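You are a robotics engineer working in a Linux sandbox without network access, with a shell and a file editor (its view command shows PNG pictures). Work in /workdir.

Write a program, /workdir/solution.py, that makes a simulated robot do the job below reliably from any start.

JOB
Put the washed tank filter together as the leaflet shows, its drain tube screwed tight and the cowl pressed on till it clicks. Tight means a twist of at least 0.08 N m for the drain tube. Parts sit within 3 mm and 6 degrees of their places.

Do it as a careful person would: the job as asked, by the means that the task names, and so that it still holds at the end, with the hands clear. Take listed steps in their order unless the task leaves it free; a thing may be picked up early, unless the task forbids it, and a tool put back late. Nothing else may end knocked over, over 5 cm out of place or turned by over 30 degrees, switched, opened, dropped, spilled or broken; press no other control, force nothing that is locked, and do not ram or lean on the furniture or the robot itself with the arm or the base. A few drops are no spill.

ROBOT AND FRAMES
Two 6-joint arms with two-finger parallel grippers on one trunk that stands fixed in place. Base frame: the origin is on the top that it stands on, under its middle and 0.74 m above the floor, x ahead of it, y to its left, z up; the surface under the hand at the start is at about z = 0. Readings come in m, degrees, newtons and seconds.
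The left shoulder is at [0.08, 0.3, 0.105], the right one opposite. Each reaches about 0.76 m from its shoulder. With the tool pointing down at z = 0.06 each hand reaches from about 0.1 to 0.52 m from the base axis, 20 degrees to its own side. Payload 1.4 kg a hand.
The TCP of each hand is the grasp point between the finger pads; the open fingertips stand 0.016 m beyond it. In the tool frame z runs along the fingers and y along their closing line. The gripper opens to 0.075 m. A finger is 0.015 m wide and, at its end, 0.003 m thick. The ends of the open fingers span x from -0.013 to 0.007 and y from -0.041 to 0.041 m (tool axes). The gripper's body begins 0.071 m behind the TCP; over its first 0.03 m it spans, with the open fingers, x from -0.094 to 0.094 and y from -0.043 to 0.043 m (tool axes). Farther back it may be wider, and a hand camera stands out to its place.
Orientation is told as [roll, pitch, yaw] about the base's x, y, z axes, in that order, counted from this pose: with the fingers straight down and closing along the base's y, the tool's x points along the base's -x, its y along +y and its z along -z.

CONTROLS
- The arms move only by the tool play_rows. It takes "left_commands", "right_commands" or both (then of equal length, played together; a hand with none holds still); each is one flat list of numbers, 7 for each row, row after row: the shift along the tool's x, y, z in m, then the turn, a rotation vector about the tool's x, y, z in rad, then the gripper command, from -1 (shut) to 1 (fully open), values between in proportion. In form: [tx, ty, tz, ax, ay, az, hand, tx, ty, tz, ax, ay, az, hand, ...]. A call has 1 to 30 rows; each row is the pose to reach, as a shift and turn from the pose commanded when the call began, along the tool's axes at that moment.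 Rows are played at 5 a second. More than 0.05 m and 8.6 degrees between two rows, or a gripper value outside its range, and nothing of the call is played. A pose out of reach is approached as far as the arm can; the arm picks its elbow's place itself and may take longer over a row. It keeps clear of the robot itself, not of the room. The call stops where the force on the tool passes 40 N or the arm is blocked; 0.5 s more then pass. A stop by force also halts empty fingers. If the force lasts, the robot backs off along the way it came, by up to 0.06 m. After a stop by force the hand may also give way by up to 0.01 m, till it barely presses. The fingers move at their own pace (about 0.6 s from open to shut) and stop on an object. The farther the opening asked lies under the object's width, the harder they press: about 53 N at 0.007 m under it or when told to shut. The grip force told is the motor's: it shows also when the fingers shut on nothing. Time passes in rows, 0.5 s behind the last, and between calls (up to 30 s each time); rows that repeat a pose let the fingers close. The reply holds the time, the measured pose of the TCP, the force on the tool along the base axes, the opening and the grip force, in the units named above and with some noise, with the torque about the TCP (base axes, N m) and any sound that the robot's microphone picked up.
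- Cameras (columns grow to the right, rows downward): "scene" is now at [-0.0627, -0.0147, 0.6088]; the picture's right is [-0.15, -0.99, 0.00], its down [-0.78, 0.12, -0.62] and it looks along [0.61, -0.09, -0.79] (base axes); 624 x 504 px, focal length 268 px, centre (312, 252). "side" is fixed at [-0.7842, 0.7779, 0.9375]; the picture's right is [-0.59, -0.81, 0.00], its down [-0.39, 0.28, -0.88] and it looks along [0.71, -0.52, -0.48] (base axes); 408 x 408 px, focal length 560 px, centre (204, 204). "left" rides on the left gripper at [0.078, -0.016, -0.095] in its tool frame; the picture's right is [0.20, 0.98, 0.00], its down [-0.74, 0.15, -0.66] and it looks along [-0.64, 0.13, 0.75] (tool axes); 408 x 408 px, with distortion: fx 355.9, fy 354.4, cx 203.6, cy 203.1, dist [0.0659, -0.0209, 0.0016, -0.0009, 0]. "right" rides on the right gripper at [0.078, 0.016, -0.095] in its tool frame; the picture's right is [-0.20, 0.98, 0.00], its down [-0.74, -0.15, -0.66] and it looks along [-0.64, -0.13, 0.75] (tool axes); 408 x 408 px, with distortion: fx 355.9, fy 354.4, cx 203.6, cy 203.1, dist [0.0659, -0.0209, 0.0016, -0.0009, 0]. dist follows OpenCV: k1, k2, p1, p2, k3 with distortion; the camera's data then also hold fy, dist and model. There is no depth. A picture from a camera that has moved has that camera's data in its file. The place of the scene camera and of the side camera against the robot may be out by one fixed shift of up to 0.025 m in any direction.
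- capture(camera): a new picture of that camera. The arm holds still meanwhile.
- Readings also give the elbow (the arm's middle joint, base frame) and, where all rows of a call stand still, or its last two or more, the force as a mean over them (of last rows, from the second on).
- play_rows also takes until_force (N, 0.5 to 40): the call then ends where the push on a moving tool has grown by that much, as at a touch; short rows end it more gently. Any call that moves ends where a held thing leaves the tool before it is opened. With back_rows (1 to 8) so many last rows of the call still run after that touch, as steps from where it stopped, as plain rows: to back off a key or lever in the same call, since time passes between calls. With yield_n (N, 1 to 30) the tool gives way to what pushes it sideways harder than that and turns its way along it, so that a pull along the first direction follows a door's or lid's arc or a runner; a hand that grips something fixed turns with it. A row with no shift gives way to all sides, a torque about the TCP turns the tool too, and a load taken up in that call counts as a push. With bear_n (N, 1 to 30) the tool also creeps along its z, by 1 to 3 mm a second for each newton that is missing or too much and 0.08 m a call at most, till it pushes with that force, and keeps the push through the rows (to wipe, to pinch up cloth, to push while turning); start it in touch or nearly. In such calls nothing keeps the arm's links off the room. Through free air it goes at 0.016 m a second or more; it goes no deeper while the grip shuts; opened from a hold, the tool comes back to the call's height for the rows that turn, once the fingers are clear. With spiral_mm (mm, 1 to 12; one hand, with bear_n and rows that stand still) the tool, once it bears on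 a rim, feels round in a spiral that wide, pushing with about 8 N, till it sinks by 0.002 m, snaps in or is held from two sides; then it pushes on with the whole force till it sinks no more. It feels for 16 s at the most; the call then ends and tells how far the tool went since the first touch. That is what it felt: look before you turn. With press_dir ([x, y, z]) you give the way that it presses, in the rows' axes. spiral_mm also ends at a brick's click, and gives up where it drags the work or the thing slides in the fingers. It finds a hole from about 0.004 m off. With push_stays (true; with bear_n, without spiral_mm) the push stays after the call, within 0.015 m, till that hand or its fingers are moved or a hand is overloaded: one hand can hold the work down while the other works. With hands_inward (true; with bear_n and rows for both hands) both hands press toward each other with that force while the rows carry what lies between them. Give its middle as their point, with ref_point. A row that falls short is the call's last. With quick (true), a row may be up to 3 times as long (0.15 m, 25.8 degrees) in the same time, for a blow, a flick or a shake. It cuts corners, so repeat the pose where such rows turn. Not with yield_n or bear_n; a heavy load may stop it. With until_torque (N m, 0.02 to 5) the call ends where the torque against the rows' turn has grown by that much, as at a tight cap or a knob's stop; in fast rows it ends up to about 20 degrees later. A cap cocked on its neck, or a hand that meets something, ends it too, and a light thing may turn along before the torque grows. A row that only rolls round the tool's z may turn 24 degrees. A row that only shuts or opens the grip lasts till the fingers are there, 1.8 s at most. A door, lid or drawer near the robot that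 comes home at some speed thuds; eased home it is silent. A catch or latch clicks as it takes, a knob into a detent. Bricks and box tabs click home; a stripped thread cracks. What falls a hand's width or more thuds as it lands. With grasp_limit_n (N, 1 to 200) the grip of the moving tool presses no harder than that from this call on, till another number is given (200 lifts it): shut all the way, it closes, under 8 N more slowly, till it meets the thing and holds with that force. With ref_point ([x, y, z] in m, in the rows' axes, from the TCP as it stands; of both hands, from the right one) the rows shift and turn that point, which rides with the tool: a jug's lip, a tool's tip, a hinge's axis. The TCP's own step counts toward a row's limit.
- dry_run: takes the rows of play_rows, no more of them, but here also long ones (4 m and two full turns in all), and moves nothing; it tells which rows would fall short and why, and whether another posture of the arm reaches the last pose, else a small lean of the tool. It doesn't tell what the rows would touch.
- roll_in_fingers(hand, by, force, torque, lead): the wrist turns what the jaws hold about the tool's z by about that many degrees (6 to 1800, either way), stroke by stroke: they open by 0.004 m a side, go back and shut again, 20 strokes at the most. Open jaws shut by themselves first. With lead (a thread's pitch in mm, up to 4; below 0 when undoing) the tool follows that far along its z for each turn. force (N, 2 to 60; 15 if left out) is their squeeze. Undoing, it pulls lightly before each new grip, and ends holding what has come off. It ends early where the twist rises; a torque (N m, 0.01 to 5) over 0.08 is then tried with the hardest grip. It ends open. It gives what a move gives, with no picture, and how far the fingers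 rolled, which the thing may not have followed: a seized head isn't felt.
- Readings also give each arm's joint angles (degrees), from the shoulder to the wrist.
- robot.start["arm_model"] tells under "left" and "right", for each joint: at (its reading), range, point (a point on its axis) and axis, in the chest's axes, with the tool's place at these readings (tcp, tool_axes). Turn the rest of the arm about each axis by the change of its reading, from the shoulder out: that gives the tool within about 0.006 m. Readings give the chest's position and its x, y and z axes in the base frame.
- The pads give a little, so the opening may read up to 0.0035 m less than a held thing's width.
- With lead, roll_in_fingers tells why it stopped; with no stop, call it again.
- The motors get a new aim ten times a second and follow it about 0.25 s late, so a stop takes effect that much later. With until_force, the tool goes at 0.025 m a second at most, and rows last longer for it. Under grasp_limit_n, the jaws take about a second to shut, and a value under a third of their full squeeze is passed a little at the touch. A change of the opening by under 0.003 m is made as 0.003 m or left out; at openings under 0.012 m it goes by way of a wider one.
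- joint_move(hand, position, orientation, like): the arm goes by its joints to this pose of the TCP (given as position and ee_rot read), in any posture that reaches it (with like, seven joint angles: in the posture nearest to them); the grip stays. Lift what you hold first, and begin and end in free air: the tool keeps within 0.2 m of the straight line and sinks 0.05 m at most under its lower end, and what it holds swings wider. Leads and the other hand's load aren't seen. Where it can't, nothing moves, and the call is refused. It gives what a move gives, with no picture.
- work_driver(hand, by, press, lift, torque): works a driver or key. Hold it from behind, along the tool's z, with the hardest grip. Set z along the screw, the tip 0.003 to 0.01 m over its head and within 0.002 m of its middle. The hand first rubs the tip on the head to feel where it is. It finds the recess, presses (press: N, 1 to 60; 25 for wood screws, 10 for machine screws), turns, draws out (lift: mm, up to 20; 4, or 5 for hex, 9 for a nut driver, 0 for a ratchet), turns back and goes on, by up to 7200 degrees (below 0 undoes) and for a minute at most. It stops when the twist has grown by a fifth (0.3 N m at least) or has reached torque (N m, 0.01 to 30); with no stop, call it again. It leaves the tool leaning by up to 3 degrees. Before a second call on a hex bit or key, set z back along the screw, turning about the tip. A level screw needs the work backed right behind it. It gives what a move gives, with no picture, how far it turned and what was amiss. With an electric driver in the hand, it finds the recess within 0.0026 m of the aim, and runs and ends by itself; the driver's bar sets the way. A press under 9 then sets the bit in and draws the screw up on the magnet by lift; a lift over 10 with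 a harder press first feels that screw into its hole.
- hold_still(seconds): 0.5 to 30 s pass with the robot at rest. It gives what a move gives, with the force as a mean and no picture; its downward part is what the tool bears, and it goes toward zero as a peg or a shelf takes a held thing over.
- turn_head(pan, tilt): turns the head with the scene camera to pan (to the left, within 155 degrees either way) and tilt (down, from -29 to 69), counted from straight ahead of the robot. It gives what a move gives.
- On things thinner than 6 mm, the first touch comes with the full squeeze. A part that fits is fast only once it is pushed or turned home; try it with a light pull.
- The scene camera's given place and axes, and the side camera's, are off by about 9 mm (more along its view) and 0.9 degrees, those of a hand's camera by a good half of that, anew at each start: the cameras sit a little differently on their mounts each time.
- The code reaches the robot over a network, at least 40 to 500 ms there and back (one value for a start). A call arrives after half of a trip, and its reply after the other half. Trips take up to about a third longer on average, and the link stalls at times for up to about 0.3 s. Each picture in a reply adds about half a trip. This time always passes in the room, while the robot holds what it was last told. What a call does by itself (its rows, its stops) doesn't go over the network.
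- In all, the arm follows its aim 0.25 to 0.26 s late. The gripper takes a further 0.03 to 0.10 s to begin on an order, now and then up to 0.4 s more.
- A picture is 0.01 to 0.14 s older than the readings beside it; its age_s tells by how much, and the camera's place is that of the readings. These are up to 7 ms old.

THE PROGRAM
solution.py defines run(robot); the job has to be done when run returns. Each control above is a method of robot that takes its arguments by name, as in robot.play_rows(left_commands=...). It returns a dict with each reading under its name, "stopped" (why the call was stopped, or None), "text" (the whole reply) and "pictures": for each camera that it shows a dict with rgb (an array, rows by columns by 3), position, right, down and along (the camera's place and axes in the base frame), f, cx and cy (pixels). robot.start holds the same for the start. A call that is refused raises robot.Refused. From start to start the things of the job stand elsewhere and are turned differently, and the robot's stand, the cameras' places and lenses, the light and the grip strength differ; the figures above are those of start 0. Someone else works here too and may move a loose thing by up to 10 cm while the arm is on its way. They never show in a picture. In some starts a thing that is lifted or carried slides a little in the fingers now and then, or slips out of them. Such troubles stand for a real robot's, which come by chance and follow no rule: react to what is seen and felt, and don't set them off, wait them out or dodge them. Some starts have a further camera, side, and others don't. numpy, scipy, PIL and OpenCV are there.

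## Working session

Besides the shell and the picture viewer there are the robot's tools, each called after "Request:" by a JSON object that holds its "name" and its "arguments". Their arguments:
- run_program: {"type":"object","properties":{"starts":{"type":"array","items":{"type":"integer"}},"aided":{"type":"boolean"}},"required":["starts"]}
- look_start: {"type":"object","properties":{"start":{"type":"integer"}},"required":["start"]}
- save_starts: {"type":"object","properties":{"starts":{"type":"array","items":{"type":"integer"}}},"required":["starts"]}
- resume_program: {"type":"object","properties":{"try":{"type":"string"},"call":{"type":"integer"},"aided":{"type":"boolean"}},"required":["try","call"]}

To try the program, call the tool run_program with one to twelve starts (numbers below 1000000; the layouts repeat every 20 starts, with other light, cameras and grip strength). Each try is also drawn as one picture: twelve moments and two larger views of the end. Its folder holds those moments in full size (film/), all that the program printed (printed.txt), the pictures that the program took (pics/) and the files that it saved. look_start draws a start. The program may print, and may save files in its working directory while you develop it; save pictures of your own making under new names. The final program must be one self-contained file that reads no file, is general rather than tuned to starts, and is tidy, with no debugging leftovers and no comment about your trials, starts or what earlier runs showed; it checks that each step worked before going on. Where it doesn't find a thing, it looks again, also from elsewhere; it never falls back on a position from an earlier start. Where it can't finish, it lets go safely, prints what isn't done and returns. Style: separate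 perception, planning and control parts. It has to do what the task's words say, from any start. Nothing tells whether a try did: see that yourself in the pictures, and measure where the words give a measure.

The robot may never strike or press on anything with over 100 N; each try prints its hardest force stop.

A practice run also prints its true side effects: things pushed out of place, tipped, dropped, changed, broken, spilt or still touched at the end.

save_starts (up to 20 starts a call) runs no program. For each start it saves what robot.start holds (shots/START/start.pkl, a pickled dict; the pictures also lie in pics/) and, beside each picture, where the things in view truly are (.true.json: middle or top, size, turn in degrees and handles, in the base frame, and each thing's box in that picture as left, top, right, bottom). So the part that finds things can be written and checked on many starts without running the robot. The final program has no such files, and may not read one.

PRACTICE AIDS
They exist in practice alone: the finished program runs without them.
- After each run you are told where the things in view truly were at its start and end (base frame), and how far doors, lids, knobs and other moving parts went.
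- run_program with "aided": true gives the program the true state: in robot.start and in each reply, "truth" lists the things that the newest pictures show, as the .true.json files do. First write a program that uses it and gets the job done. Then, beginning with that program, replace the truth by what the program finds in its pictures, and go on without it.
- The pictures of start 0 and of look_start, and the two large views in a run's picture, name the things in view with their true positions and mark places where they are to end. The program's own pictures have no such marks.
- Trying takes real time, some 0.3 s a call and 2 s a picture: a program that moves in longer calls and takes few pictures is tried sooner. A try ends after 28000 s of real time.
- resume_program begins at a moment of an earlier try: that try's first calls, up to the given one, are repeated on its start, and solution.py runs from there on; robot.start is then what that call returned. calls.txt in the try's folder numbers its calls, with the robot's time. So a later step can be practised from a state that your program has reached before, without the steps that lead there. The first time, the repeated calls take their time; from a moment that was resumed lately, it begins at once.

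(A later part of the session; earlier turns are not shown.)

```bash
cd /workdir && cat src/2_models.py src/4_planning.py
```

```text
# ======================================================================================
# Models of the parts and of the robot's body (sizes in mm)
# ======================================================================================

PLAIN, RED, YELLOW, BLUE, BLACK, GREY, STEEL = range(7)


class Outline(namedtuple("Outline", "points along outward rim tint")):
    """Points on a model's edges; rim marks those on its silhouette."""

    @classmethod
    def of(cls, points, along, outward, rim, tint):
        count = len(points)
        return cls(points, np.broadcast_to(along, (count, 3)), np.broadcast_to(outward, (count, 3)),
                   np.broadcast_to(rim, count), np.full(count, tint))

    @classmethod
    def joined(cls, outlines):
        return cls(*map(np.concatenate, zip(*outlines)))

    def take(self, which):
        return Outline(*(field[which] for field in self))

    def thinned(self, most):
        return self.take(slice(None, None, len(self.points) // most + 1))


def box_distance(beyond):
    """Signed distance from a box, given how far points lie beyond each pair of its faces."""
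    return np.sqrt(sum(np.maximum(b, 0) ** 2 for b in beyond)) + np.minimum(np.maximum.reduce(beyond), 0)


class Turned:
    """A body of revolution: corners (radius, height) counter-clockwise; faint ones leave no clear edge."""

    def __init__(self, corners, tint=PLAIN, faint=(), at=(0, 0, 0)):
        self.corners, self.tint, self.faint, self.at = np.array(corners) * MM, tint, faint, np.array(at) * MM
        self.sides = np.roll(self.corners, -1, 0) - self.corners
        self.normals = unit(self.sides[:, ::-1] * [1, -1])
        self.drums = [(max(r, r + dr), z, z + dz) for (r, z), (dr, dz) in zip(self.corners, self.sides) if dz > 0]

    def moved_to(self, point):
        twin = copy.copy(self)
        twin.at = point
        return twin

    def skin(self):
        """Points on the outside."""
        ring = about(2, np.arange(12) * 30 * DEG)[:, :, 0]
        return self.at + np.concatenate([ring * r + UP * z for r, low, high in self.drums
                                         for z in np.linspace(low, high, int((high - low) / 0.02) + 2)])

    def distance(self, points):
        points = points - self.at
        radius, height = np.hypot(points[..., 0], points[..., 1]), points[..., 2]
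        return np.minimum.reduce([box_distance([radius - r, np.maximum(low - height, height - high)])
                                  for r, low, high in self.drums])

    def hides(self, eye, points):
        """Which points lie behind the body as seen from the eye."""
        rays, eye = points - eye, eye - self.at
        a, b, c = rays[:, 0] ** 2 + rays[:, 1] ** 2, rays[:, :2] @ eye[:2], eye[:2] @ eye[:2]
        hidden = np.zeros(len(rays), bool)
        for (r, z), (dr, dz) in zip(self.corners, self.sides):
            if dz == 0:
                t = (z - eye[2]) / (rays[:, 2] + 1e-12)
                radius = np.sqrt(np.abs(a * t * t + 2 * b * t + c))
                hidden |= (t > 0) & (t < 0.995) & ((radius - r) * (radius - r - dr) < 0)
                continue
            slope, level = dr / dz * rays[:, 2], r + dr / dz * (eye[2] - z)
            square, half = a - slope ** 2 + 1e-15, b - level * slope
            gap = half ** 2 - square * (c - level ** 2)
            for sign in (-1, 1):
                t = (sign * np.sqrt(np.abs(gap)) - half) / square
                share = (eye[2] + t * rays[:, 2] - z) / dz
                hidden |= (gap > 0) & (t > 0) & (t < 0.995) & (share >= 0) & (share <= 1)
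        return hidden

    def outline(self, eye, step):
        eye, pieces = eye - self.at, []
        for i, (r, z) in enumerate(self.corners):
            before, after = self.normals[i - 1], self.normals[i]
            if r > 0 and i not in self.faint:
                spokes = about(2, np.linspace(0, 2 * np.pi, max(12, int(2 * np.pi * r / step)), endpoint=False))
                points = spokes @ [r, 0, z]
                faces = [spokes @ [n[0], 0, n[1]] for n in (before, after)]
                first, second = (((eye - points) * face).sum(1) > 0 for face in faces)
                convex = before[0] * after[1] > before[1] * after[0]
                ring = Outline.of(points + self.at, spokes[:, :, 1], unit(sum(faces)), first != second, self.tint)
                pieces.append(ring.take(first | second if convex else first & second))
            count = int(np.linalg.norm(self.sides[i]) / step)
            cosine = (after[0] * r - after[1] * (eye[2] - z)) / (after[0] * np.hypot(*eye[:2]) + 1e-12)
            if after[0] > 0.3 and count and abs(cosine) < 1:
                flank = [r, z] + np.outer((np.arange(count) + 0.5) / count, self.sides[i])
                for spoke in about(2, np.arctan2(eye[1], eye[0]) + np.arccos(cosine) * np.array([-1, 1])):
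                    plane = spoke[:, ::2].T
                    pieces.append(Outline.of(flank @ plane + self.at, unit(self.sides[i]) @ plane,
                                             after @ plane, True, self.tint))
        return Outline.joined(pieces)


class Slab:
    """A square plate: corners (half width, height) of its edge, from the bottom up."""

    def __init__(self, corners, tint=PLAIN):
        self.corners, self.tint = np.array(corners) * MM, tint
        self.half, self.top = self.corners.max(0)

    def distance(self, points):
        return box_distance([np.abs(points[..., 0]) - self.half, np.abs(points[..., 1]) - self.half,
                             points[..., 2] - self.top])

    def hides(self, eye, points):
        return np.zeros(len(points), bool)

    def outline(self, eye, step):
        pieces, run = [], np.arange(5 * MM - self.half, self.half - 5 * MM, 1.5 * step)
        for side in about(2, np.arange(4) * 90 * DEG):
            rise = np.arctan2(eye[2] - self.corners[:, 1], eye @ side[:, 0] - self.corners[:, 0])
            half, height = self.corners[rise.argmax()]
            outward = side @ [np.sin(rise.max()), 0, -np.cos(rise.max())]
            pieces.append(Outline.of(side @ [half, 0, height] + np.outer(run, side[:, 1]), side[:, 1],
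                                     outward, True, self.tint))
        return Outline.joined(pieces)


class Fingers:
    """The silhouette of the open fingers in their own hand's camera, in the tool frame."""

    CORNERS = np.array([[6.1, 24.4, -52], [5.8, 7.5, -10.9], [5.6, 2.7, 16.8], [5, 0, 16.4],
                        [-5.4, 0, 16.4], [-18.1, 0, 2.35], [-53.7, 2.5, -37]]) * MM
    OUTWARD = unit(np.array([[1, 1, 0], [1, 1, 0], [1, 0, 1], [0, -1, 1], [-1, -1, 1], [-1, -1, 1]]))

    def __init__(self, gap):
        self.gap = gap

    def hides(self, eye, points):
        return np.zeros(len(points), bool)

    def outline(self, eye, step):
        pieces = []
        for mirror in np.array([[1, 1, 1], [1, -1, 1]]):
            corners = (self.CORNERS + [0, self.gap / 2, 0]) * mirror
            for start, side, outward in zip(corners, np.diff(corners, axis=0), self.OUTWARD * mirror):
                count = int(np.linalg.norm(side) / step) + 1
                points = start + np.outer((np.arange(count) + 0.5) / count, side)
                pieces.append(Outline.of(points, unit(side), outward, True, BLACK))
        return Outline.joined(pieces)


class Thing:
    """A rigid thing made of shapes."""

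    def __init__(self, *shapes):
        self.shapes = shapes

    def distance(self, points):
        return np.minimum.reduce([shape.distance(points) for shape in self.shapes])

    def hides(self, eye, points):
        return np.logical_or.reduce([shape.hides(eye, points) for shape in self.shapes])

    def outline(self, eye, step):
        """The edges that the thing does not hide itself."""
        outline = Outline.joined([shape.outline(eye, step) for shape in self.shapes])
        return outline.take(~self.hides(eye, outline.points + 0.1 * MM * outline.outward))


class Part(Thing):
    """A round loose part; its frame lies in the middle of its bottom face."""

    def __init__(self, shape, lying_slope):
        super().__init__(shape)
        self.radius, self.height = shape.corners.max(0)
        self.skin, self.lying_slope = shape.skin(), lying_slope * DEG


PARTS = {
    "seal": Part(Turned([(17, 0), (29, 0), (29, 10), (17, 10)], RED), 0),
    "basket": Part(Turned([(11, 0), (24.3, 0), (24.3, 41), (29, 41), (29, 51), (22.6, 51), (20.7, 49.4),
                           (20.7, 3), (11, 3)], YELLOW, faint=(0, 2, 7)), 6.5),
    "cowl": Part(Turned([(0, 0), (17, 0), (17, 19.7), (11.1, 26), (0, 26)], BLACK), 0),
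    "mesh": Part(Turned([(17, 0), (29, 0), (29, 70), (25.4, 70), (25.4, 3), (17, 3)], STEEL, faint=(0, 4, 5)), 0),
    "tube": Part(Turned([(0, 0), (10, 0), (10, 95), (15, 99.1), (15, 127), (9.8, 127), (9.8, 137.7), (8.5, 138.45),
                         (7.6, 138.45), (0, 138.45)], GREY, faint=(2, 5, 7)), 2.9),
}
BOARD = Slab([(99.5, 0), (99.8, 1.6), (100, 7), (98.5, 8.2)], BLUE)
HOLDER = Turned([(11.5, 8), (16, 8), (16, 28), (11.5, 28)], faint=(0, 1), at=(58, 62, 0))
PLATE = Slab([(64.5, 0), (65, 1), (65, 9), (64, 10)])
WALL = Turned([(30.7, 10), (36, 10), (36, 28), (32.1, 28), (30.7, 25.5)], faint=(0,))
BOSS = Turned([(10.6, 10), (15.7, 10), (15.7, 28), (11.8, 28), (10.6, 26.3)], YELLOW, faint=(0,))
THINGS = {"board": Thing(BOARD, HOLDER), "sump": Thing(PLATE, WALL, BOSS), **PARTS}

# The heights over the table between which a part's foot can come to rest on the stack: in its place, and on the rim above.
STACK_HEIGHTS = {"seal": (10, 30), "mesh": (20, 30), "basket": (50, 93), "tube": (14, 56), "cowl": (141, 154)}

FINGERTIP = 16.6 * MM
FULL_GAP = 75 * MM
CAMERA_MOUNTS = {"left": pose([0.078, -0.016, -0.0945], turn([-0.5989, -0.4883, 1.3038])),
                 "right": pose([0.078, 0.016, -0.0945], turn([-0.5147, -0.6318, 1.6902]))}
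HEAD_POST = np.array([[0, 0, 0.03], [-0.02, 0, 0.2], [-0.05, 0, 0.4], [-0.07, 0, 0.6]])


def gripper_blocks(hand, gap):
    """The gripper as convex blocks of 8 corners in the tool frame: the fingers', then the body's and the camera's."""
    def block(*sections):
        return [[x, y, z] for z, xs, ys in sections for x in xs for y in ys]

    finger = [(16.6, -5.4, 2.8), (2.4, -18.1, 5.2), (-10.9, -30, 7.5), (-37, -54, 18.2), (-65, -90, 29)]
    inner, side = gap / 2 / MM, np.sign(CAMERA_MOUNTS[hand][1, 3])
    fingers = [block(*[(z, (far, 6), (sign * inner, sign * (inner + thick))) for z, far, thick in pair])
               for sign in (-1, 1) for pair in zip(finger, finger[1:])]
    body = [block((-64, (-94, 7), (-52, 52)), (-100, (-94, 7), (-52, 52))),
            block((-100, (-76, -12), (-32, 32)), (-150, (-76, -12), (-32, 32))),
            block((-105, (-12, 70), (0, side * 30)), (-125, (-12, 70), (0, side * 30))),
            block((-89, (70, 104), (0, side * 36)), (-123, (70, 104), (0, side * 36)))]
    return np.array(fingers) * MM, np.array(body) * MM


def arm_balls(arm, joints):
    """Middles and radii of balls that cover an arm from its foot to its wrist."""
    bones = arm.skeleton(joints)
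    foot = np.broadcast_to(arm.base * [1, 1, 0.3], bones[..., :1, :].shape)
    shares = np.linspace(0, 1, 5, endpoint=False)[:, None]
    links = [bones[..., i, None, :] * (1 - shares) + bones[..., i + 1, None, :] * shares for i in (0, 1)]
    radii = np.r_[55, 55, 45, 42, 42, 45, 55, 45, 40, 40, 40, 45, 45] * MM
    return np.concatenate([foot, *links, bones[..., 2:, :]], -2), radii


# ======================================================================================
# Planning (all poses and joint angles are true ones, not readings)
# ======================================================================================

def block_skin(blocks, spacing):
    """Points on the faces of blocks."""
    points = []
    for corners in blocks.reshape(-1, 2, 2, 2, 3):
        counts = [int(np.linalg.norm(np.diff(corners, axis=k), axis=-1).max() / spacing) + 2 for k in range(3)]
        shares = [np.linspace([1, 0], [0, 1], count) for count in counts]
        inner = np.zeros(counts, bool)
        inner[1:-1, 1:-1, 1:-1] = True
        points.append(np.einsum("ia,jb,kc,abcx->ijkx", *shares, corners)[~inner])
    return np.concatenate(points)


class Room:
    """How far one arm, with its fingers at some gap, stays from everything else.

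    A part that is being handled is no obstacle; with carrying, it rides in the fingers. The arm is meant to come
    near the things named in near ("table" included), so the distances to them count several times. A tube that
    hasn't been found may be standing in its holder.
    """

    PLENTY = 60 * MM
    TRAVEL_CLEARANCE = 20 * MM

    def __init__(self, world, hand, gap, handled=None, carrying=False, near=()):
        self.arm, self.near = world.arms[hand], near
        fingers, body = gripper_blocks(hand, gap)
        self.points = np.concatenate([block_skin(fingers, 14 * MM), block_skin(body, 22 * MM)])
        if carrying:
            self.points = np.concatenate([self.points, apply(world.local(handled), PARTS[handled].skin)])
        self.things = {name: world.frame(name) for name in world.carriers if name != handled}
        if world.knows("board") and not world.knows("tube"):
            self.things["tube"] = world.frame("board") @ pose(HOLDER.at + UP * BOARD.top)
        other = other_hand(hand)
        middles, radii = arm_balls(world.arms[other], world.true_joints(other))
        blocks = apply(world.tool(other), np.concatenate(gripper_blocks(other, world.gaps[other])))
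        post = np.concatenate([np.linspace(low, high, 4, endpoint=False) for low, high in zip(HEAD_POST, HEAD_POST[1:])])
        self.balls = np.concatenate([middles, blocks.mean(1), post])
        self.radii = np.r_[radii, np.linalg.norm(np.ptp(blocks, axis=1), axis=1) / 2, 0.06, np.full(len(post) - 1, 0.035)]
        self.back = max((self._far_edge(name, world.frame(name)) for name in world.carried(None)), default=0.5)

    @staticmethod
    def _far_edge(name, frame):
        """The leaflet stands behind the work, so the room is taken to end there."""
        return apply(frame, PARTS[name].skin)[:, 0].max() + 10 * MM if name in PARTS else frame[0, 3] + 0.12

    def _weight(self, name):
        return 4 if name in self.near else 1

    def clearance(self, joints):
        """The least distance at each posture."""
        flat = joints.reshape(-1, 6)
        batches = np.array_split(flat, len(flat) // 300 + 1)
        return np.concatenate([self._clearance(batch) for batch in batches]).reshape(joints.shape[:-1])

    def _clearance(self, joints):
        own, own_radii = arm_balls(self.arm, joints)
        points = np.concatenate([apply(self.arm.forward(joints), self.points), own[:, 4:]], 1)
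        radii = np.r_[np.zeros(len(self.points)), own_radii[4:]]
        x, y, z = np.moveaxis(points, -1, 0)
        behind = 0.94 * (self.back + 0.35 * z - x) + 30 * MM
        beside = np.maximum(0.42 - np.abs(y), z - 0.1)
        free = np.minimum(np.minimum(behind, beside) - radii, np.minimum((z - radii) * self._weight("table"), self.PLENTY))
        for name, frame in self.things.items():
            reach = (0.15 if name in ("board", "tube") else 0.1) + self.PLENTY
            close = (x - frame[0, 3]) ** 2 + (y - frame[1, 3]) ** 2 + (z - frame[2, 3]) ** 2 < (reach + radii) ** 2
            local = apply(inverse(frame), points[close])
            for shape in THINGS[name].shapes:
                weight = max(self._weight(name), self._weight("table") if isinstance(shape, Slab) else 1)
                free[close] = np.minimum(free[close], (shape.distance(local) - radii[close.nonzero()[1]]) * weight)
        coarse = np.r_[0:len(self.points):7, len(self.points):points.shape[1]]
        robot = np.linalg.norm(points[:, coarse, None] - self.balls, axis=-1) - self.radii - radii[coarse, None]
        itself = np.linalg.norm(points[:, :len(self.points):7, None] - own[:, None, :6], axis=-1) - own_radii[:6]
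        return np.minimum.reduce([free.min(1), robot.min((1, 2)), itself.min((1, 2)) + 10 * MM])

    def route(self, start, goal):
        """Postures to pass through, on straight lines between joint angles, ending with the goal."""
        rng = np.random.default_rng(0)
        ends = self.clearance(np.array([start, goal]))
        options = [[goal]]
        for count, scatter in ((1, 0.15), (1, 0.3), (2, 0.2), (2, 0.4)):
            for _ in range(60):
                shares = np.sort(rng.random(count))[:, None]
                vias = start + shares * (goal - start) + rng.normal([0, -0.6, -0.3, 0, 0, 0], 1, (count, 6)) * scatter
                if self.arm.margin(vias).min() > 4 * DEG:
                    options.append([*vias, goal])
        paths = [self._sampled([start, *option]) for option in options]
        spots = [self.arm.forward(path)[:, :3, 3] for path in paths]
        runs = [np.r_[0, np.cumsum(np.linalg.norm(np.diff(spot, axis=0), axis=1))] for spot in spots]
        order = np.argsort([run[-1] + 0.002 * len(run) + 0.03 * len(option) for run, option in zip(runs, options)])
        for wanted in (self.TRAVEL_CLEARANCE, self.TRAVEL_CLEARANCE / 2):
            for i in order:
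                need = np.minimum(wanted, np.minimum(ends[0] + 0.1 * runs[i], ends[1] + 0.1 * (runs[i][-1] - runs[i])) - MM)
                if all((self.clearance(paths[i][k::3]) >= need[k::3]).all() for k in (1, 0, 2)):
                    return options[i]
        raise StepFailed("there is no clear way for the arm")

    @staticmethod
    def _sampled(postures):
        legs = [np.linspace(a, b, int(np.abs(b - a).max() / (2 * DEG)) + 2) for a, b in zip(postures, postures[1:])]
        return np.concatenate(legs)

    def appraise(self, frames, enough=14 * MM):
        """For rows of tool poses (options, stations): a cost for each option, infinite if it can't be done."""
        joints, margin = self.arm.solve(frames)
        margin, cost = margin.min(-1), np.full(len(frames), np.inf)
        fit = (margin > 4 * DEG) & (np.abs(np.diff(joints, axis=1)).max((1, 2), initial=0) < 60 * DEG)
        if fit.any():
            free = self.clearance(joints[fit]).min(-1)
            wrist = (joints[fit, 0, 4] / (45 * DEG)) ** 2 + (joints[fit, 0, 5] / (90 * DEG)) ** 2
            cramped = 8 * ramp(free, enough, 0) ** 2 + 2 * ramp(margin[fit], 14 * DEG, 4 * DEG) ** 2
            cost[fit] = np.where(free > 1.5 * MM, wrist + cramped, np.inf)
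        return cost


# Where the fingertips take a part (mm over its foot), its width there, the grip (N), the tool's angles to the part's
# axis with the best first, and how far (mm) beside the axis the hold is.
Hold = namedtuple("Hold", "height width force tilts aside", defaults=[0])
HOLDS = {
    "upright": {
        "seal": [Hold(4.5, 13, 14, (15, 5, 25, 35, 45), side) for side in (22.3, -22.3)],
        "mesh": [Hold(32, 58, 20, (12, 2, 22, 32, 45, 60)), Hold(48, 58, 20, (12, 22, 32, 45, 60))],
        "basket": [Hold(43.5, 58, 20, (12, 2, 22, 32, 45, 55))],
        "tube": [Hold(101, 30, 35, (22, 12, 32, 45, 60))],
        "cowl": [Hold(6, 34, 35, (15, 5, 25, 35, 45))],
    },
    "lying": {
        "seal": [Hold(5, 58, 10, (60, 70, 50))],
        "mesh": [Hold(45, 58, 20, (60, 70, 50, 80))],
        "basket": [Hold(46, 58, 20, (60, 70, 50, 80)), Hold(25, 49, 20, (60, 70, 50, 80))],
        "tube": [Hold(110, 30, 35, (60, 70, 50, 80, 90, 100, 110)),
                 *(Hold(height, 20, 35, (90, 75, 105)) for height in (78, 55, 30))],
        "cowl": [Hold(10, 34, 35, (60, 70, 50, 80))],
    },
    "inverted": {
        "seal": [],
        "mesh": [],
        "basket": [Hold(25, 49, 20, (135, 125, 145))],
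        "tube": [],
        "cowl": [Hold(12, 34, 35, (135, 125, 145))],
    },
}
# These two are measured from the foot of the sump.
KNURL = Hold(124, 30, 15, (12, 22, 32))
SEAL_TOP = Hold(20, 40, 0, (0, 6, 12))

Grasp = namedtuple("Grasp", "cost hand tool width force")
NO_GRASP = Grasp(np.inf, None, None, 0, 0)
# Where a part is let go, and the openings that its foot enters on the way down, from the top.
Seat = namedtuple("Seat", "frame mouths")

SPIN_STEP = 8 * DEG
SPINS = spun(np.arange(45) * SPIN_STEP)
APPROACH = 55 * MM
LIFT = 35 * MM
HOVER = 22 * MM


def backed(frames, distance):
    return frames @ pose([0, 0, -distance])


def opening_for(width):
    return min(FULL_GAP, width + 17 * MM)


def holding_pose(hold, tilt, beyond=0.0):
    """The tool in the part's frame, with the fingertips some way beyond the part's axis."""
    return backed(pose([0, hold.aside * MM, hold.height * MM], about(1, -tilt * DEG) @ FINGERS_DOWN), FINGERTIP - beyond)


def reach_cost(world, hand, frame):
    return 4 * np.linalg.norm(world.arms[hand].base[:2] - frame[:2, 3])


def stack_of(world):
    return ["sump", *world.carried("sump")]


def level(world, name, height):
    """The upright frame on a thing's axis, some mm over its foot."""
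    return pose(apply(world.frame(name), UP * height * MM))


def seat_of(world, name):
    rest, *mouths = {"seal": [("sump", 26.5), ("sump", 28)],
                     "mesh": [("sump", 20.5), ("sump", 28)],
                     "basket": [("mesh", 29), ("mesh", 70)],
                     "tube": [("sump", 20.5), ("basket", 51), ("basket", 3), ("sump", 28)],
                     "cowl": [("tube", 127), ("tube", 138)]}[name]
    return Seat(level(world, *rest), [level(world, *mouth) for mouth in mouths])


def placing_costs(world, hand, name, in_hand, opening, seat):
    """For each spin of the part about its axis: the cost of lowering it onto a seat and leaving it there."""
    depth = seat.mouths[0][2, 3] - seat.frame[2, 3] if seat.mouths else 0
    tools = seat.frame @ SPINS @ inverse(in_hand)
    stations = np.stack([tools, raised(tools, depth / 2), raised(tools, depth + HOVER), backed(tools, APPROACH)], 1)
    room = Room(world, hand, opening, name, near=stack_of(world) if seat.mouths else ["table"])
    return room.appraise(stations, enough=20 * MM)


def plan_grasp(world, name, frame, seats, failed=()):
    """The best hand and hold to pick a part at a frame and bring it to one of the seats, and that seat.

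    Grasps like those that failed before cost more.
    """
    stance, options = stance_of(frame), [(NO_GRASP, None)]
    for hand in HANDS:
        for rank, hold in enumerate(HOLDS[stance][name]):
            opening = opening_for(hold.width * MM)
            room = Room(world, hand, opening, name, near=["table", *(stack_of(world) if world.carriers[name] else [])])
            for place, tilt in enumerate(hold.tilts):
                tool = holding_pose(hold, tilt, 0 if stance == "upright" else 7 * MM)
                at = frame @ SPINS @ tool
                picking = room.appraise(np.stack([at, backed(at, APPROACH / 2), backed(at, APPROACH), raised(at, LIFT)], 1))
                for other, tried in failed:
                    picking += 3 * (other == hand) * (np.linalg.norm(difference(at, tried)[:, 3:], axis=1) < 25 * DEG)
                for seat in seats if np.isfinite(picking.min()) else ():
                    cost = picking.min() + placing_costs(world, hand, name, inverse(tool), opening, seat).min()
                    cost += 0.35 * place + 1.5 * rank + reach_cost(world, hand, seat.frame)
                    grasp = Grasp(cost, hand, SPINS[picking.argmin()] @ tool, hold.width * MM, hold.force)
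                    options.append((grasp, seat))
    return min(options, key=lambda option: option[0].cost)


def free_spots(world, name, count):
    """Level spots with room around them for a part, the nearest to it and to the middle of the table first."""
    spots, radius = grid((0.28, 0), 0.3, 20 * MM), max(PARTS[name].height / 2, PARTS[name].radius) + 10 * MM
    spots = spots[(spots[:, 0] > 0.1 + radius) & (spots[:, 0] < world.frame("board")[0, 3] + 0.08)]
    rims = world.support(spots[:, None] + radius * SPINS[::3, :3, 0])
    spots = (spots + np.outer(rims[:, 0], UP))[np.ptp(rims, axis=1) == 0]
    room = np.min([shape.distance(apply(inverse(world.frame(other)), spots + 15 * MM * UP)) - radius
                   for other in world.carriers if other != name
                   for shape in THINGS[other].shapes if not isinstance(shape, Slab)], 0)
    cost = np.linalg.norm(spots - world.frame(name)[:3, 3], axis=1) + np.linalg.norm(spots - [0.28, -0.03, 0], axis=1)
    cost, chosen = cost + 0.5 * ramp(room, 70 * MM, 0) ** 2 + 10 * (room < 10 * MM), []
    for _ in range(count):
        chosen.append(spots[cost.argmin()])
        cost = cost + 5 * (np.linalg.norm(spots - chosen[-1], axis=1) < 60 * MM)
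    return chosen


def resting_seats(name, stance, spot):
    headings = np.arange(8) * 45 * DEG if stance == "lying" else [0.0]
    return [Seat(frame, []) for frame in pose(spot, about(2, headings)) @ resting_body(name, stance)]


def plan_next_move(world, name, failed):
    """A grasp and a seat for a part: its own seat, or else a rest from which that is easier to get to."""
    frame, home = world.frame(name), seat_of(world, name)
    direct = plan_grasp(world, name, frame, [home], failed)
    if direct[0].cost < 12 or (np.isfinite(direct[0].cost) and stance_of(frame) == "upright"):
        return direct
    options = [(direct[0].cost, direct)]
    for spot in free_spots(world, name, 2):
        for stance in ("upright", "lying")[name == "tube":2 - (name == "seal")]:
            for seat in resting_seats(name, stance, spot):
                move = plan_grasp(world, name, frame, [seat], failed)
                if np.isfinite(move[0].cost):
                    onward = plan_grasp(world, name, seat.frame, [home])[0].cost
                    if stance_of(frame) == "inverted":
                        onward = min(onward, 40)
                    options.append((move[0].cost / 2 + onward + 4, move))
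    cost, move = min(options, key=lambda option: option[0])
    if not np.isfinite(cost):
        raise StepFailed(f"no hand can take the {name} where it is and bring it to its place")
    return move


def plan_rest(world, name, opening):
    """Where a held part can be put down out of the way."""
    seats = [seat for spot in free_spots(world, name, 4) for stance in ("upright", "lying")[name == "tube":]
             for seat in resting_seats(name, stance, spot)]
    costs = [placing_costs(world, world.holder(name), name, world.local(name), opening, seat).min() for seat in seats]
    if not np.isfinite(min(costs)):
        raise StepFailed(f"there is no place to put the {name} down")
    return seats[np.argmin(np.add(costs, [3 * (stance_of(seat.frame) == "lying") for seat in seats]))]


def plan_tamping(world, across):
    """A hand, and its pose over the sump's middle with both fingertips on the seal, across an earlier pose if given."""
    options = []
    for hand in HANDS:
        room = Room(world, hand, SEAL_TOP.width * MM, "seal", near=["sump"])
        for place, tilt in enumerate(SEAL_TOP.tilts):
            tools = SPINS @ holding_pose(SEAL_TOP, tilt)
            at = level(world, "sump", 0) @ tools
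            cost = room.appraise(np.stack([raised(at, 14 * MM), raised(at, APPROACH)], 1)) + place + reach_cost(world, hand, at[0])
            cost += 0 if across is None else 3 * (tools[:, :3, 1] @ across[:3, 1]) ** 2
            options.append((cost.min(), hand, tools[cost.argmin()]))
    cost, hand, tool = min(options, key=lambda option: option[0])
    if not np.isfinite(cost):
        raise StepFailed("no hand can press on the seal")
    return hand, tool


def plan_strokes(world):
    """A hand for screwing the tube in, its pose over the sump's middle halfway through a stroke, and the stroke's angle."""
    options, axis = [], level(world, "sump", 0)
    for hand in HANDS:
        room = Room(world, hand, opening_for(KNURL.width * MM), "tube", near=stack_of(world))
        for place, tilt in enumerate(KNURL.tilts):
            tools = SPINS @ holding_pose(KNURL, tilt, 4 * MM)
            costs = room.appraise(np.stack([axis @ tools, raised(axis @ tools, -3 * MM)], 1))
            for half in (7, 5, 3):
                cost = np.mean([np.roll(costs, step) for step in range(-half, half + 1)], 0)
                cost += 0.35 * place + 10 / half + reach_cost(world, hand, axis)
                options.append((cost.min(), hand, tools[cost.argmin()], 2 * half * SPIN_STEP))
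    cost, *strokes = min(options, key=lambda option: option[0])
    if not np.isfinite(cost):
        raise StepFailed("no hand can turn the tube")
    return strokes


def plan_view(world, hand, spot, distance, bearing=0.0):
    """A tool pose from which the hand's camera has a spot above its fingers, seen from about this bearing, or None."""
    arm, mount = world.arms[hand], CAMERA_MOUNTS[hand]
    ahead = np.arctan2(*(spot - arm.base)[1::-1])
    choices = np.meshgrid(np.arange(-90, 91, 15) * DEG, np.arange(-20, 41, 10) * DEG, [0.8, 1, 1.2, 1.5])
    swings, tilts, ranges = (choice.ravel() for choice in choices)
    rotations = about(2, ahead + swings) @ about(1, -tilts) @ FINGERS_DOWN
    sight = apply(mount, np.outer(ranges * distance, unit(np.array([0, -0.22, 1]))))
    tools = pose(spot - np.einsum("nij,nj->ni", rotations, sight), rotations)
    cost = Room(world, hand, world.gaps[hand]).appraise(tools[:, None], enough=Room.PLENTY)
    cost += 3 * (swings - bearing) ** 2 + 4 * (tilts + 0.1) ** 2 + 8 * (ranges - 1) ** 2
    return tools[cost.argmin()] if np.isfinite(cost.min()) else None


def parking_pose(world, hand):
    """Drawn back on the arm's own side, clear of the work and of the scene camera's view."""
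    base = world.arms[hand].base
    heading = about(2, np.sign(base[1]) * 12 * DEG)
    return pose(base * [1, 1, 0] + heading @ [0.2, 0, 0.19], heading @ about(1, -25 * DEG) @ FINGERS_DOWN)
```

```bash
cd /workdir && sed -n 1,330p src/3_perception.py
```

```text
# ======================================================================================
# Perception: fitting a model to a picture
# ======================================================================================

def ramp(values, low, high):
    return np.clip((values - low) / (high - low), 0, 1)


def sample(image, pixels):
    """Interpolated image values at an array of pixels with two leading axes; zero outside."""
    return cv2.remap(image, np.ascontiguousarray(pixels, np.float32), None, cv2.INTER_LINEAR)


class Picture:
    """One camera picture with its lens, its colour classes and the directions of its edges."""

    def __init__(self, camera, data):
        self.camera = camera
        axes = Rotation.from_matrix(np.column_stack([data["right"], data["down"], data["along"]]))
        self.told = pose(data["position"], axes.as_matrix())
        self.focal = np.array([data["f"], data.get("fy", data["f"])])
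        self.centre = np.array([data["cx"], data["cy"]])
        self.lens = list(data.get("dist", [0] * 5))
        self.rgb = cv2.GaussianBlur(self._balanced(np.asarray(data["rgb"], np.float32)), (0, 0), 0.6)
        self.size = np.array(self.rgb.shape[1::-1])
        self.tints = self._tints()
        self.grain = self._grain()
        self.free = np.ones(self.rgb.shape[:2], np.float32)

    @staticmethod
    def _balanced(rgb):
        """The picture scaled so that the pale table and paper come out neutral, at 1."""
        pixels = rgb[::4, ::4].reshape(-1, 3)
        pale = pixels[pixels.min(1) >= np.percentile(pixels.min(1), 85)]
        white = np.median(pale, 0)
        return rgb / np.clip(white, max(0.75 * white.max(), 110), None)

    def _tints(self):
        red, green, blue = np.moveaxis(self.rgb, -1, 0)
        light = self.rgb.max(-1)
        scale = light + 0.08
        chroma = light - self.rgb.min(-1)
        cool = (blue - red) / scale
        return {RED: ramp((red - green) / (light + 0.02), 0.25, 0.45) * ramp((green - blue) / scale, 0.25, 0.15),
                YELLOW: ramp((np.minimum(red, green) - blue) / scale, 0.18, 0.36),
                BLUE: ramp(cool, 0.3, 0.55),
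                BLACK: ramp(light, 0.5, 0.3) * ramp(chroma, 0.22, 0.12),
                GREY: ramp(chroma / scale, 0.55, 0.35) * ramp(cool, -0.18, 0.02) * ramp(light, 0.9, 0.7),
                STEEL: ramp(cool, -0.4, -0.2)}

    def _grain(self):
        """Per pixel the cosine and sine of twice the edge's normal, shrunk where the edge is weak."""
        shade = np.sqrt(self.rgb + 0.02)
        dx, dy = (cv2.Scharr(shade, cv2.CV_32F, *order) / 32 for order in ((1, 0), (0, 1)))
        xx, yy, xy = (dx * dx).sum(-1), (dy * dy).sum(-1), (dx * dy).sum(-1)
        return np.dstack([xx - yy, 2 * xy]) / (xx + yy + 0.012 ** 2)[..., None]

    def project(self, points):
        """Pixels of points in the camera's frame; those behind it land far outside."""
        depth = np.maximum(points[..., 2], 1 * MM)
        x, y = points[..., 0] / depth, points[..., 1] / depth
        k1, k2, p1, p2, k3 = self.lens
        square = np.minimum(x * x + y * y, 1.5)
        gain = 1 + square * (k1 + square * (k2 + square * k3))
        bent = [x * gain + p2 * square + np.clip(2 * x * (p1 * y + p2 * x), -0.1, 0.1),
                y * gain + p1 * square + np.clip(2 * y * (p1 * y + p2 * x), -0.1, 0.1)]
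        return np.stack(bent, -1) * self.focal + self.centre

    def draw(self, outline, frames):
        """Pixels of an outline at one or many poses, and its outward normals there."""
        pixels = self.project(apply(frames, outline.points))
        along = unit(self.project(apply(frames, outline.points + 0.1 * MM * outline.along)) - pixels)
        normals = along[..., ::-1] * [1, -1]
        outward = self.project(apply(frames, outline.points + 0.1 * MM * outline.outward)) - pixels
        return pixels, np.where((normals * outward).sum(-1, keepdims=True) < 0, -normals, normals)

    def cover(self, image, points, grow):
        """Blanks the convex hull of points (camera frame) in an image, grown by some pixels."""
        points = points[points[:, 2] > 10 * MM]
        if len(points) > 2:
            hull = cv2.convexHull(np.clip(self.project(points), -5000, 5000).round().astype(np.int32))
            cv2.fillConvexPoly(image, hull, 0)
            cv2.polylines(image, [hull], True, 0, 2 * grow)

    def tint_at(self, outline, pixels, blur=0):
        """For pixels of shape (many, points, 2): how much each has the colour of its outline point."""
        values = np.zeros(pixels.shape[:2], np.float32)
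        for tint in set(outline.tint) - {PLAIN}:
            image = cv2.GaussianBlur(self.tints[tint], (0, 0), blur) if blur else self.tints[tint]
            values[:, outline.tint == tint] = sample(image, pixels[:, outline.tint == tint])
        return values

    def agreement(self, pixels, normals, blur=0):
        """How well the picture's edges run across the normals, from -1 to 1."""
        grain = sample(cv2.GaussianBlur(self.grain, (0, 0), blur) if blur else self.grain, pixels)
        x, y = normals[..., 0], normals[..., 1]
        return grain[..., 0] * (x * x - y * y) + grain[..., 1] * 2 * x * y

    def rate(self, outline, frames, blur, free):
        """A rough score for many poses of an outline, forgiving of errors of about blur pixels."""
        pixels, normals = self.draw(outline, frames)
        probe = normals * (1 + blur)
        inside, outside = (self.tint_at(outline, pixels + side * probe, blur / 2) for side in (-1, 1))
        colour = outline.rim * (inside - 0.7 * outside)
        return (((1 + blur / 2) * self.agreement(pixels, normals, blur) + colour) * sample(free, pixels)).mean(1)

    def edges(self, outline, pixels, normals, reach):
        """The likeliest edge within reach of each pixel: its offset along the normal, and a weight."""
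        offsets = np.arange(-reach - 1, reach + 1.1, 0.5)
        line = pixels + offsets[:, None, None] * normals
        beside = normals[:, ::-1] * [1.2, -1.2]
        colours = sum(sample(self.rgb, line + side * beside) for side in (-1, 0, 1)) / 3
        strength = np.linalg.norm(colours[2:] - colours[:-2], axis=-1)
        tints = np.pad(self.tint_at(outline, line), ((2, 2), (0, 0)), "edge")
        fall = np.clip(tints[:-6] - tints[6:], 0, 1) * outline.rim
        before, middle, after = strength[:-2], strength[1:-1], strength[2:]
        offsets = offsets[2:-2, None]
        merit = ((middle >= before) & (middle > after) & (middle > 0.02)) * np.sqrt(middle) * (0.3 + fall[1:-1])
        merit = merit * np.exp(-0.5 * (offsets / (0.6 * reach)) ** 2)
        best = merit.argmax(0), np.arange(len(pixels))
        exact = offsets + 0.25 * (before - after) / np.minimum(before - 2 * middle + after, -1e-9)
        weight = (merit[best] > 0) * np.minimum(middle[best] / 0.08, 1)
        return np.where(weight > 0, exact[best], 0), weight * np.where(fall[1:-1][best] > 0.3, 1, min(1, 3 / reach) ** 2)


Sighting = namedtuple("Sighting", "frame root pull quality count surprise")


class Matcher:
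    """Fits one thing to one picture; all frames are in the camera's frame, others may hide the thing."""

    FEWEST_POINTS = 14
    DRAWS = np.random.default_rng(0).standard_normal((2000, 6)) * 1.4

    def __init__(self, picture, thing, others, free):
        self.picture, self.thing, self.others, self.free = picture, thing, others, free

    def outline(self, frame, others=()):
        eye = inverse(frame)[:3, 3]
        spacing = (4 if self.picture.camera in HANDS else 2) * np.linalg.norm(eye) / self.picture.focal[0]
        outline = self.thing.outline(eye, spacing)
        for other, place in others:
            inside = inverse(place)
            points = apply(inside @ frame, outline.points + 0.1 * MM * outline.outward)
            outline = outline.take(~other.hides(inside[:3, 3], points))
        return outline

    def in_view(self, outline, frame):
        pixels = self.picture.project(apply(frame, outline.points))
        framed = ((pixels > 4) & (pixels < self.picture.size - 5)).all(1)
        return outline.take(framed & (sample(self.free, pixels[None])[0] > 0.99) if framed.any() else framed)

    def slopes(self, outline, frame, normals):
        """How far each outline point moves along its normal (pixels) as the frame is nudged."""
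        points = apply(frame, outline.points)
        moved = self.picture.project(points + 1e-6 * np.eye(3)[:, None]) - self.picture.project(points)
        push = (moved * normals).sum(-1).T / 1e-6
        return np.c_[push, np.cross(points - frame[:3, 3], push)]

    def refine(self, frame, expected, cov, reach):
        """Pulls the outline onto the nearest edges. The seventh unknown is how much silhouettes bloom."""
        prior = np.pad(np.linalg.inv(cov), (0, 1))
        prior[6, 6] = 0.3 ** -2
        reaches = [r for r in (24, 16, 10, 7, 4.5) if r <= reach] + [3, 2.5, 2, 2]
        for count, reach in enumerate(reaches):
            if count % 3 == 0:
                outline = self.in_view(self.outline(frame, self.others), frame)
                if len(outline.points) < self.FEWEST_POINTS:
                    return None
            pixels, normals = self.picture.draw(outline, frame)
            offsets, weights = self.picture.edges(outline, pixels, normals, reach)
            slopes = np.c_[self.slopes(outline, frame, normals), outline.rim]
            weights = weights / (reach / 4) ** 2 / max(2, len(offsets) / 60)
            drawn_back = prior @ np.r_[difference(expected, frame), 0]
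            step = np.zeros(7)
            for width in (reach / 2, reach / 3, reach / 4):
                weighted = slopes.T * weights / (1 + ((offsets - slopes @ step) / width) ** 2) ** 2
                step = np.linalg.solve(weighted @ slopes + prior, weighted @ offsets + drawn_back)
            fitted, frame = frame, nudged(frame, step[:6])
        root, pull = self._evidence(weighted @ slopes + np.diag([0] * 6 + [prior[6, 6]]), weighted @ offsets)
        change = difference(frame, expected)
        return Sighting(frame, root, pull - root @ difference(frame, fitted), self.quality(outline, frame),
                        len(offsets), change @ prior[:6, :6] @ change)

    @staticmethod
    def _evidence(information, gradient):
        """The fit as six unit-noise equations root @ change = pull, none surer than the models are true."""
        share = information[:6, 6] / information[6, 6]
        gradient = gradient[:6] - share * gradient[6]
        information = information[:6, :6] - np.outer(share, information[6, :6])
        floor = np.r_[0.12 * MM, 0.12 * MM, 0.3 * MM, np.full(3, 0.15 * DEG)]
        values, vectors = np.linalg.eigh(information * np.outer(floor, floor))
        values = np.maximum(values, 1e-9)
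        root = (vectors * np.sqrt(values / (1 + values))).T / floor
        return root, vectors.T @ (gradient * floor) / np.sqrt(values * (1 + values))

    def quality(self, outline, frame):
        """Near 1 where the picture has an edge right on all the outline and the right colour inside it."""
        pixels, normals = self.picture.draw(outline, frame[None])
        offsets, weights = self.picture.edges(outline, pixels[0], normals[0], 2)
        hits = np.maximum(self.picture.agreement(pixels, normals)[0], 0) * (weights > 0) / (1 + (offsets / 1.0) ** 4)
        tinted = outline.rim & (outline.tint != PLAIN)
        wrong = 1 - self.picture.tint_at(outline, pixels - 2 * normals)[0, tinted]
        return np.average(hits, weights=0.5 + outline.rim) * ramp(wrong.sum() / (outline.rim.sum() + 10), 0.9, 0.4)

    def track(self, expected, cov):
        """The best fit near an expected pose, or None where too little of the thing is in view."""
        cov = cov + spread(0.1, 0.05)
        outline = self.outline(expected, self.others)
        shown = self.in_view(outline, expected)
        if len(shown.points) < self.FEWEST_POINTS:
            return None
        slopes = self.slopes(shown, expected, self.picture.draw(shown, expected)[1])
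        doubt = np.sqrt(((slopes @ cov) * slopes).sum(1).mean())
        if len(shown.points) < min(10 * doubt, 50):
            return None
        starts, reach = [expected], 3
        if doubt > 1:
            blur = np.clip(doubt / 6, 1, 4)
            draws = self.DRAWS[:int(100 * min(doubt, 20))]
            frames = nudged(expected, draws @ np.linalg.cholesky(cov).T)
            scores = self.picture.rate(outline.thinned(150), frames, blur, self.free)
            starts, reach = self.leaders(frames, scores * (1 - 0.004 * (draws ** 2).sum(1)), 3), min(2 * doubt, 5 * blur)
        return max(filter(None, (self.refine(start, expected, cov, reach) for start in starts)), key=self.merit, default=None)

    def reach(self, frame, spacing):
        """How many pixels a fit may have to go from a pose on a grid of this spacing."""
        return max(4, 2 * spacing * self.picture.focal[0] / frame[2, 3])

    def search(self, frames, spacing):
        """The likeliest few of many poses that lie about spacing apart."""
        pixels = self.picture.project(frames[:, :3, 3])
        frames = frames[((pixels > -20) & (pixels < self.picture.size + 20)).all(1)]
        if not len(frames):
            return []
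        eyes = -np.einsum("nji,nj->ni", frames[:, :3, :3], frames[:, :3, 3])
        if isinstance(self.thing, Part):
            spin = about(2, np.arctan2(eyes[:, 1], eyes[:, 0]))
            frames, eyes = frames @ pose(rotation=spin), np.einsum("nji,nj->ni", spin, eyes)
        blur = self.reach(np.median(frames, 0), spacing) / 4
        aspects, scores = np.round(unit(eyes) * 4) @ [1, 10, 100], np.zeros(len(frames))
        for aspect in np.unique(aspects):
            alike = np.flatnonzero(aspects == aspect)
            outline = self.outline(frames[alike[len(alike) // 2]])
            for most, share in ((16, 0.1), (90, 1)):
                for batch in np.array_split(alike, len(alike) // 5000 + 1):
                    scores[batch] = self.picture.rate(outline.thinned(most), frames[batch], blur, self.free)
                alike = alike[np.argsort(-scores[alike])]
                scores[alike[int(share * len(alike)) + 1:]] = -1
                alike = alike[:int(share * len(alike)) + 1]
        return self.leaders(frames, scores, 5)

    def leaders(self, frames, scores, count):
        """The best scoring poses that differ from each other in the picture."""
        frames, chosen = frames[np.argsort(-scores)[:300]], []
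        marks = self.picture.project(apply(frames, [[0, 0, 0], [0, 0, 0.04]]))
        while len(frames) and len(chosen) < count:
            chosen.append(frames[0])
            apart = np.abs(marks - marks[0]).max((1, 2)) > 4
            frames, marks = frames[apart], marks[apart]
        return chosen

    @staticmethod
    def merit(sighting):
        return sighting.quality * sighting.count ** 0.25 * (1 - 0.004 * sighting.surprise)


# ======================================================================================
# Perception: one estimate of the arms' errors, the cameras' mounts and the things' places
# ======================================================================================

class Filter:
    """An iterated Kalman filter over named blocks. A frame_of maps rows of states to frames."""

    def __init__(self):
        self.mean, self.cov, self.blocks = np.zeros(0), np.zeros((0, 0)), {}

    def put(self, name, mean, cov):
        if name not in self.blocks:
            self.blocks[name] = slice(len(self.mean), len(self.mean) + len(mean))
            self.mean, self.cov = np.pad(self.mean, (0, len(mean))), np.pad(self.cov, (0, len(mean)))
        block = self.blocks[name]
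        self.cov[block, :] = self.cov[:, block] = 0
        self.mean[block], self.cov[block, block] = mean, cov

    def get(self, name, states=None):
        return (self.mean if states is None else states)[..., self.blocks[name]]

    def loosen(self, name, cov):
        self.cov[self.blocks[name], self.blocks[name]] += cov

    def rewrite(self, name, mean, slope):
        """Replaces a block by a function of the state with this value and slope."""
        change = np.eye(len(self.mean))
        change[self.blocks[name]] = slope
        self.mean[self.blocks[name]], self.cov = mean, change @ self.cov @ change.T

    def fade(self, name, keep, sigma):
        block = self.blocks[name]
        self.rewrite(name, keep * self.mean[block], keep[:, None] * np.eye(len(self.mean))[block])
        self.loosen(name, np.diag((1 - keep ** 2) * sigma ** 2))

    def linearise(self, frame_of, mean=None):
        size = len(self.mean)
        frames = frame_of((self.mean if mean is None else mean) + 1e-6 * np.eye(size + 1, size, -1))
        return frames[0], difference(frames[1:], frames[0]).T / 1e-6

    def predict(self, frame_of):
        frame, slope = self.linearise(frame_of)
        return frame, slope @ self.cov @ slope.T

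    def absorb(self, frame_of, sighting):
        mean = self.mean
        for _ in range(3):
            frame, slope = self.linearise(frame_of, mean)
            slope = sighting.root @ slope
            gain = np.linalg.solve(slope @ self.cov @ slope.T + np.eye(6), slope @ self.cov).T
            miss = sighting.pull - sighting.root @ difference(frame, sighting.frame)
            mean = self.mean + gain @ (miss + slope @ (mean - self.mean))
        rest = np.eye(len(mean)) - gain @ slope
        self.mean, self.cov = mean, rest @ self.cov @ rest.T + gain @ gain.T


def read_pose(reply, hand):
    rotation = Rotation.from_euler("xyz", reply[hand + "_ee_rot"], degrees=True).as_matrix()
    return pose(reply[hand + "_position"], rotation @ FINGERS_DOWN)
```

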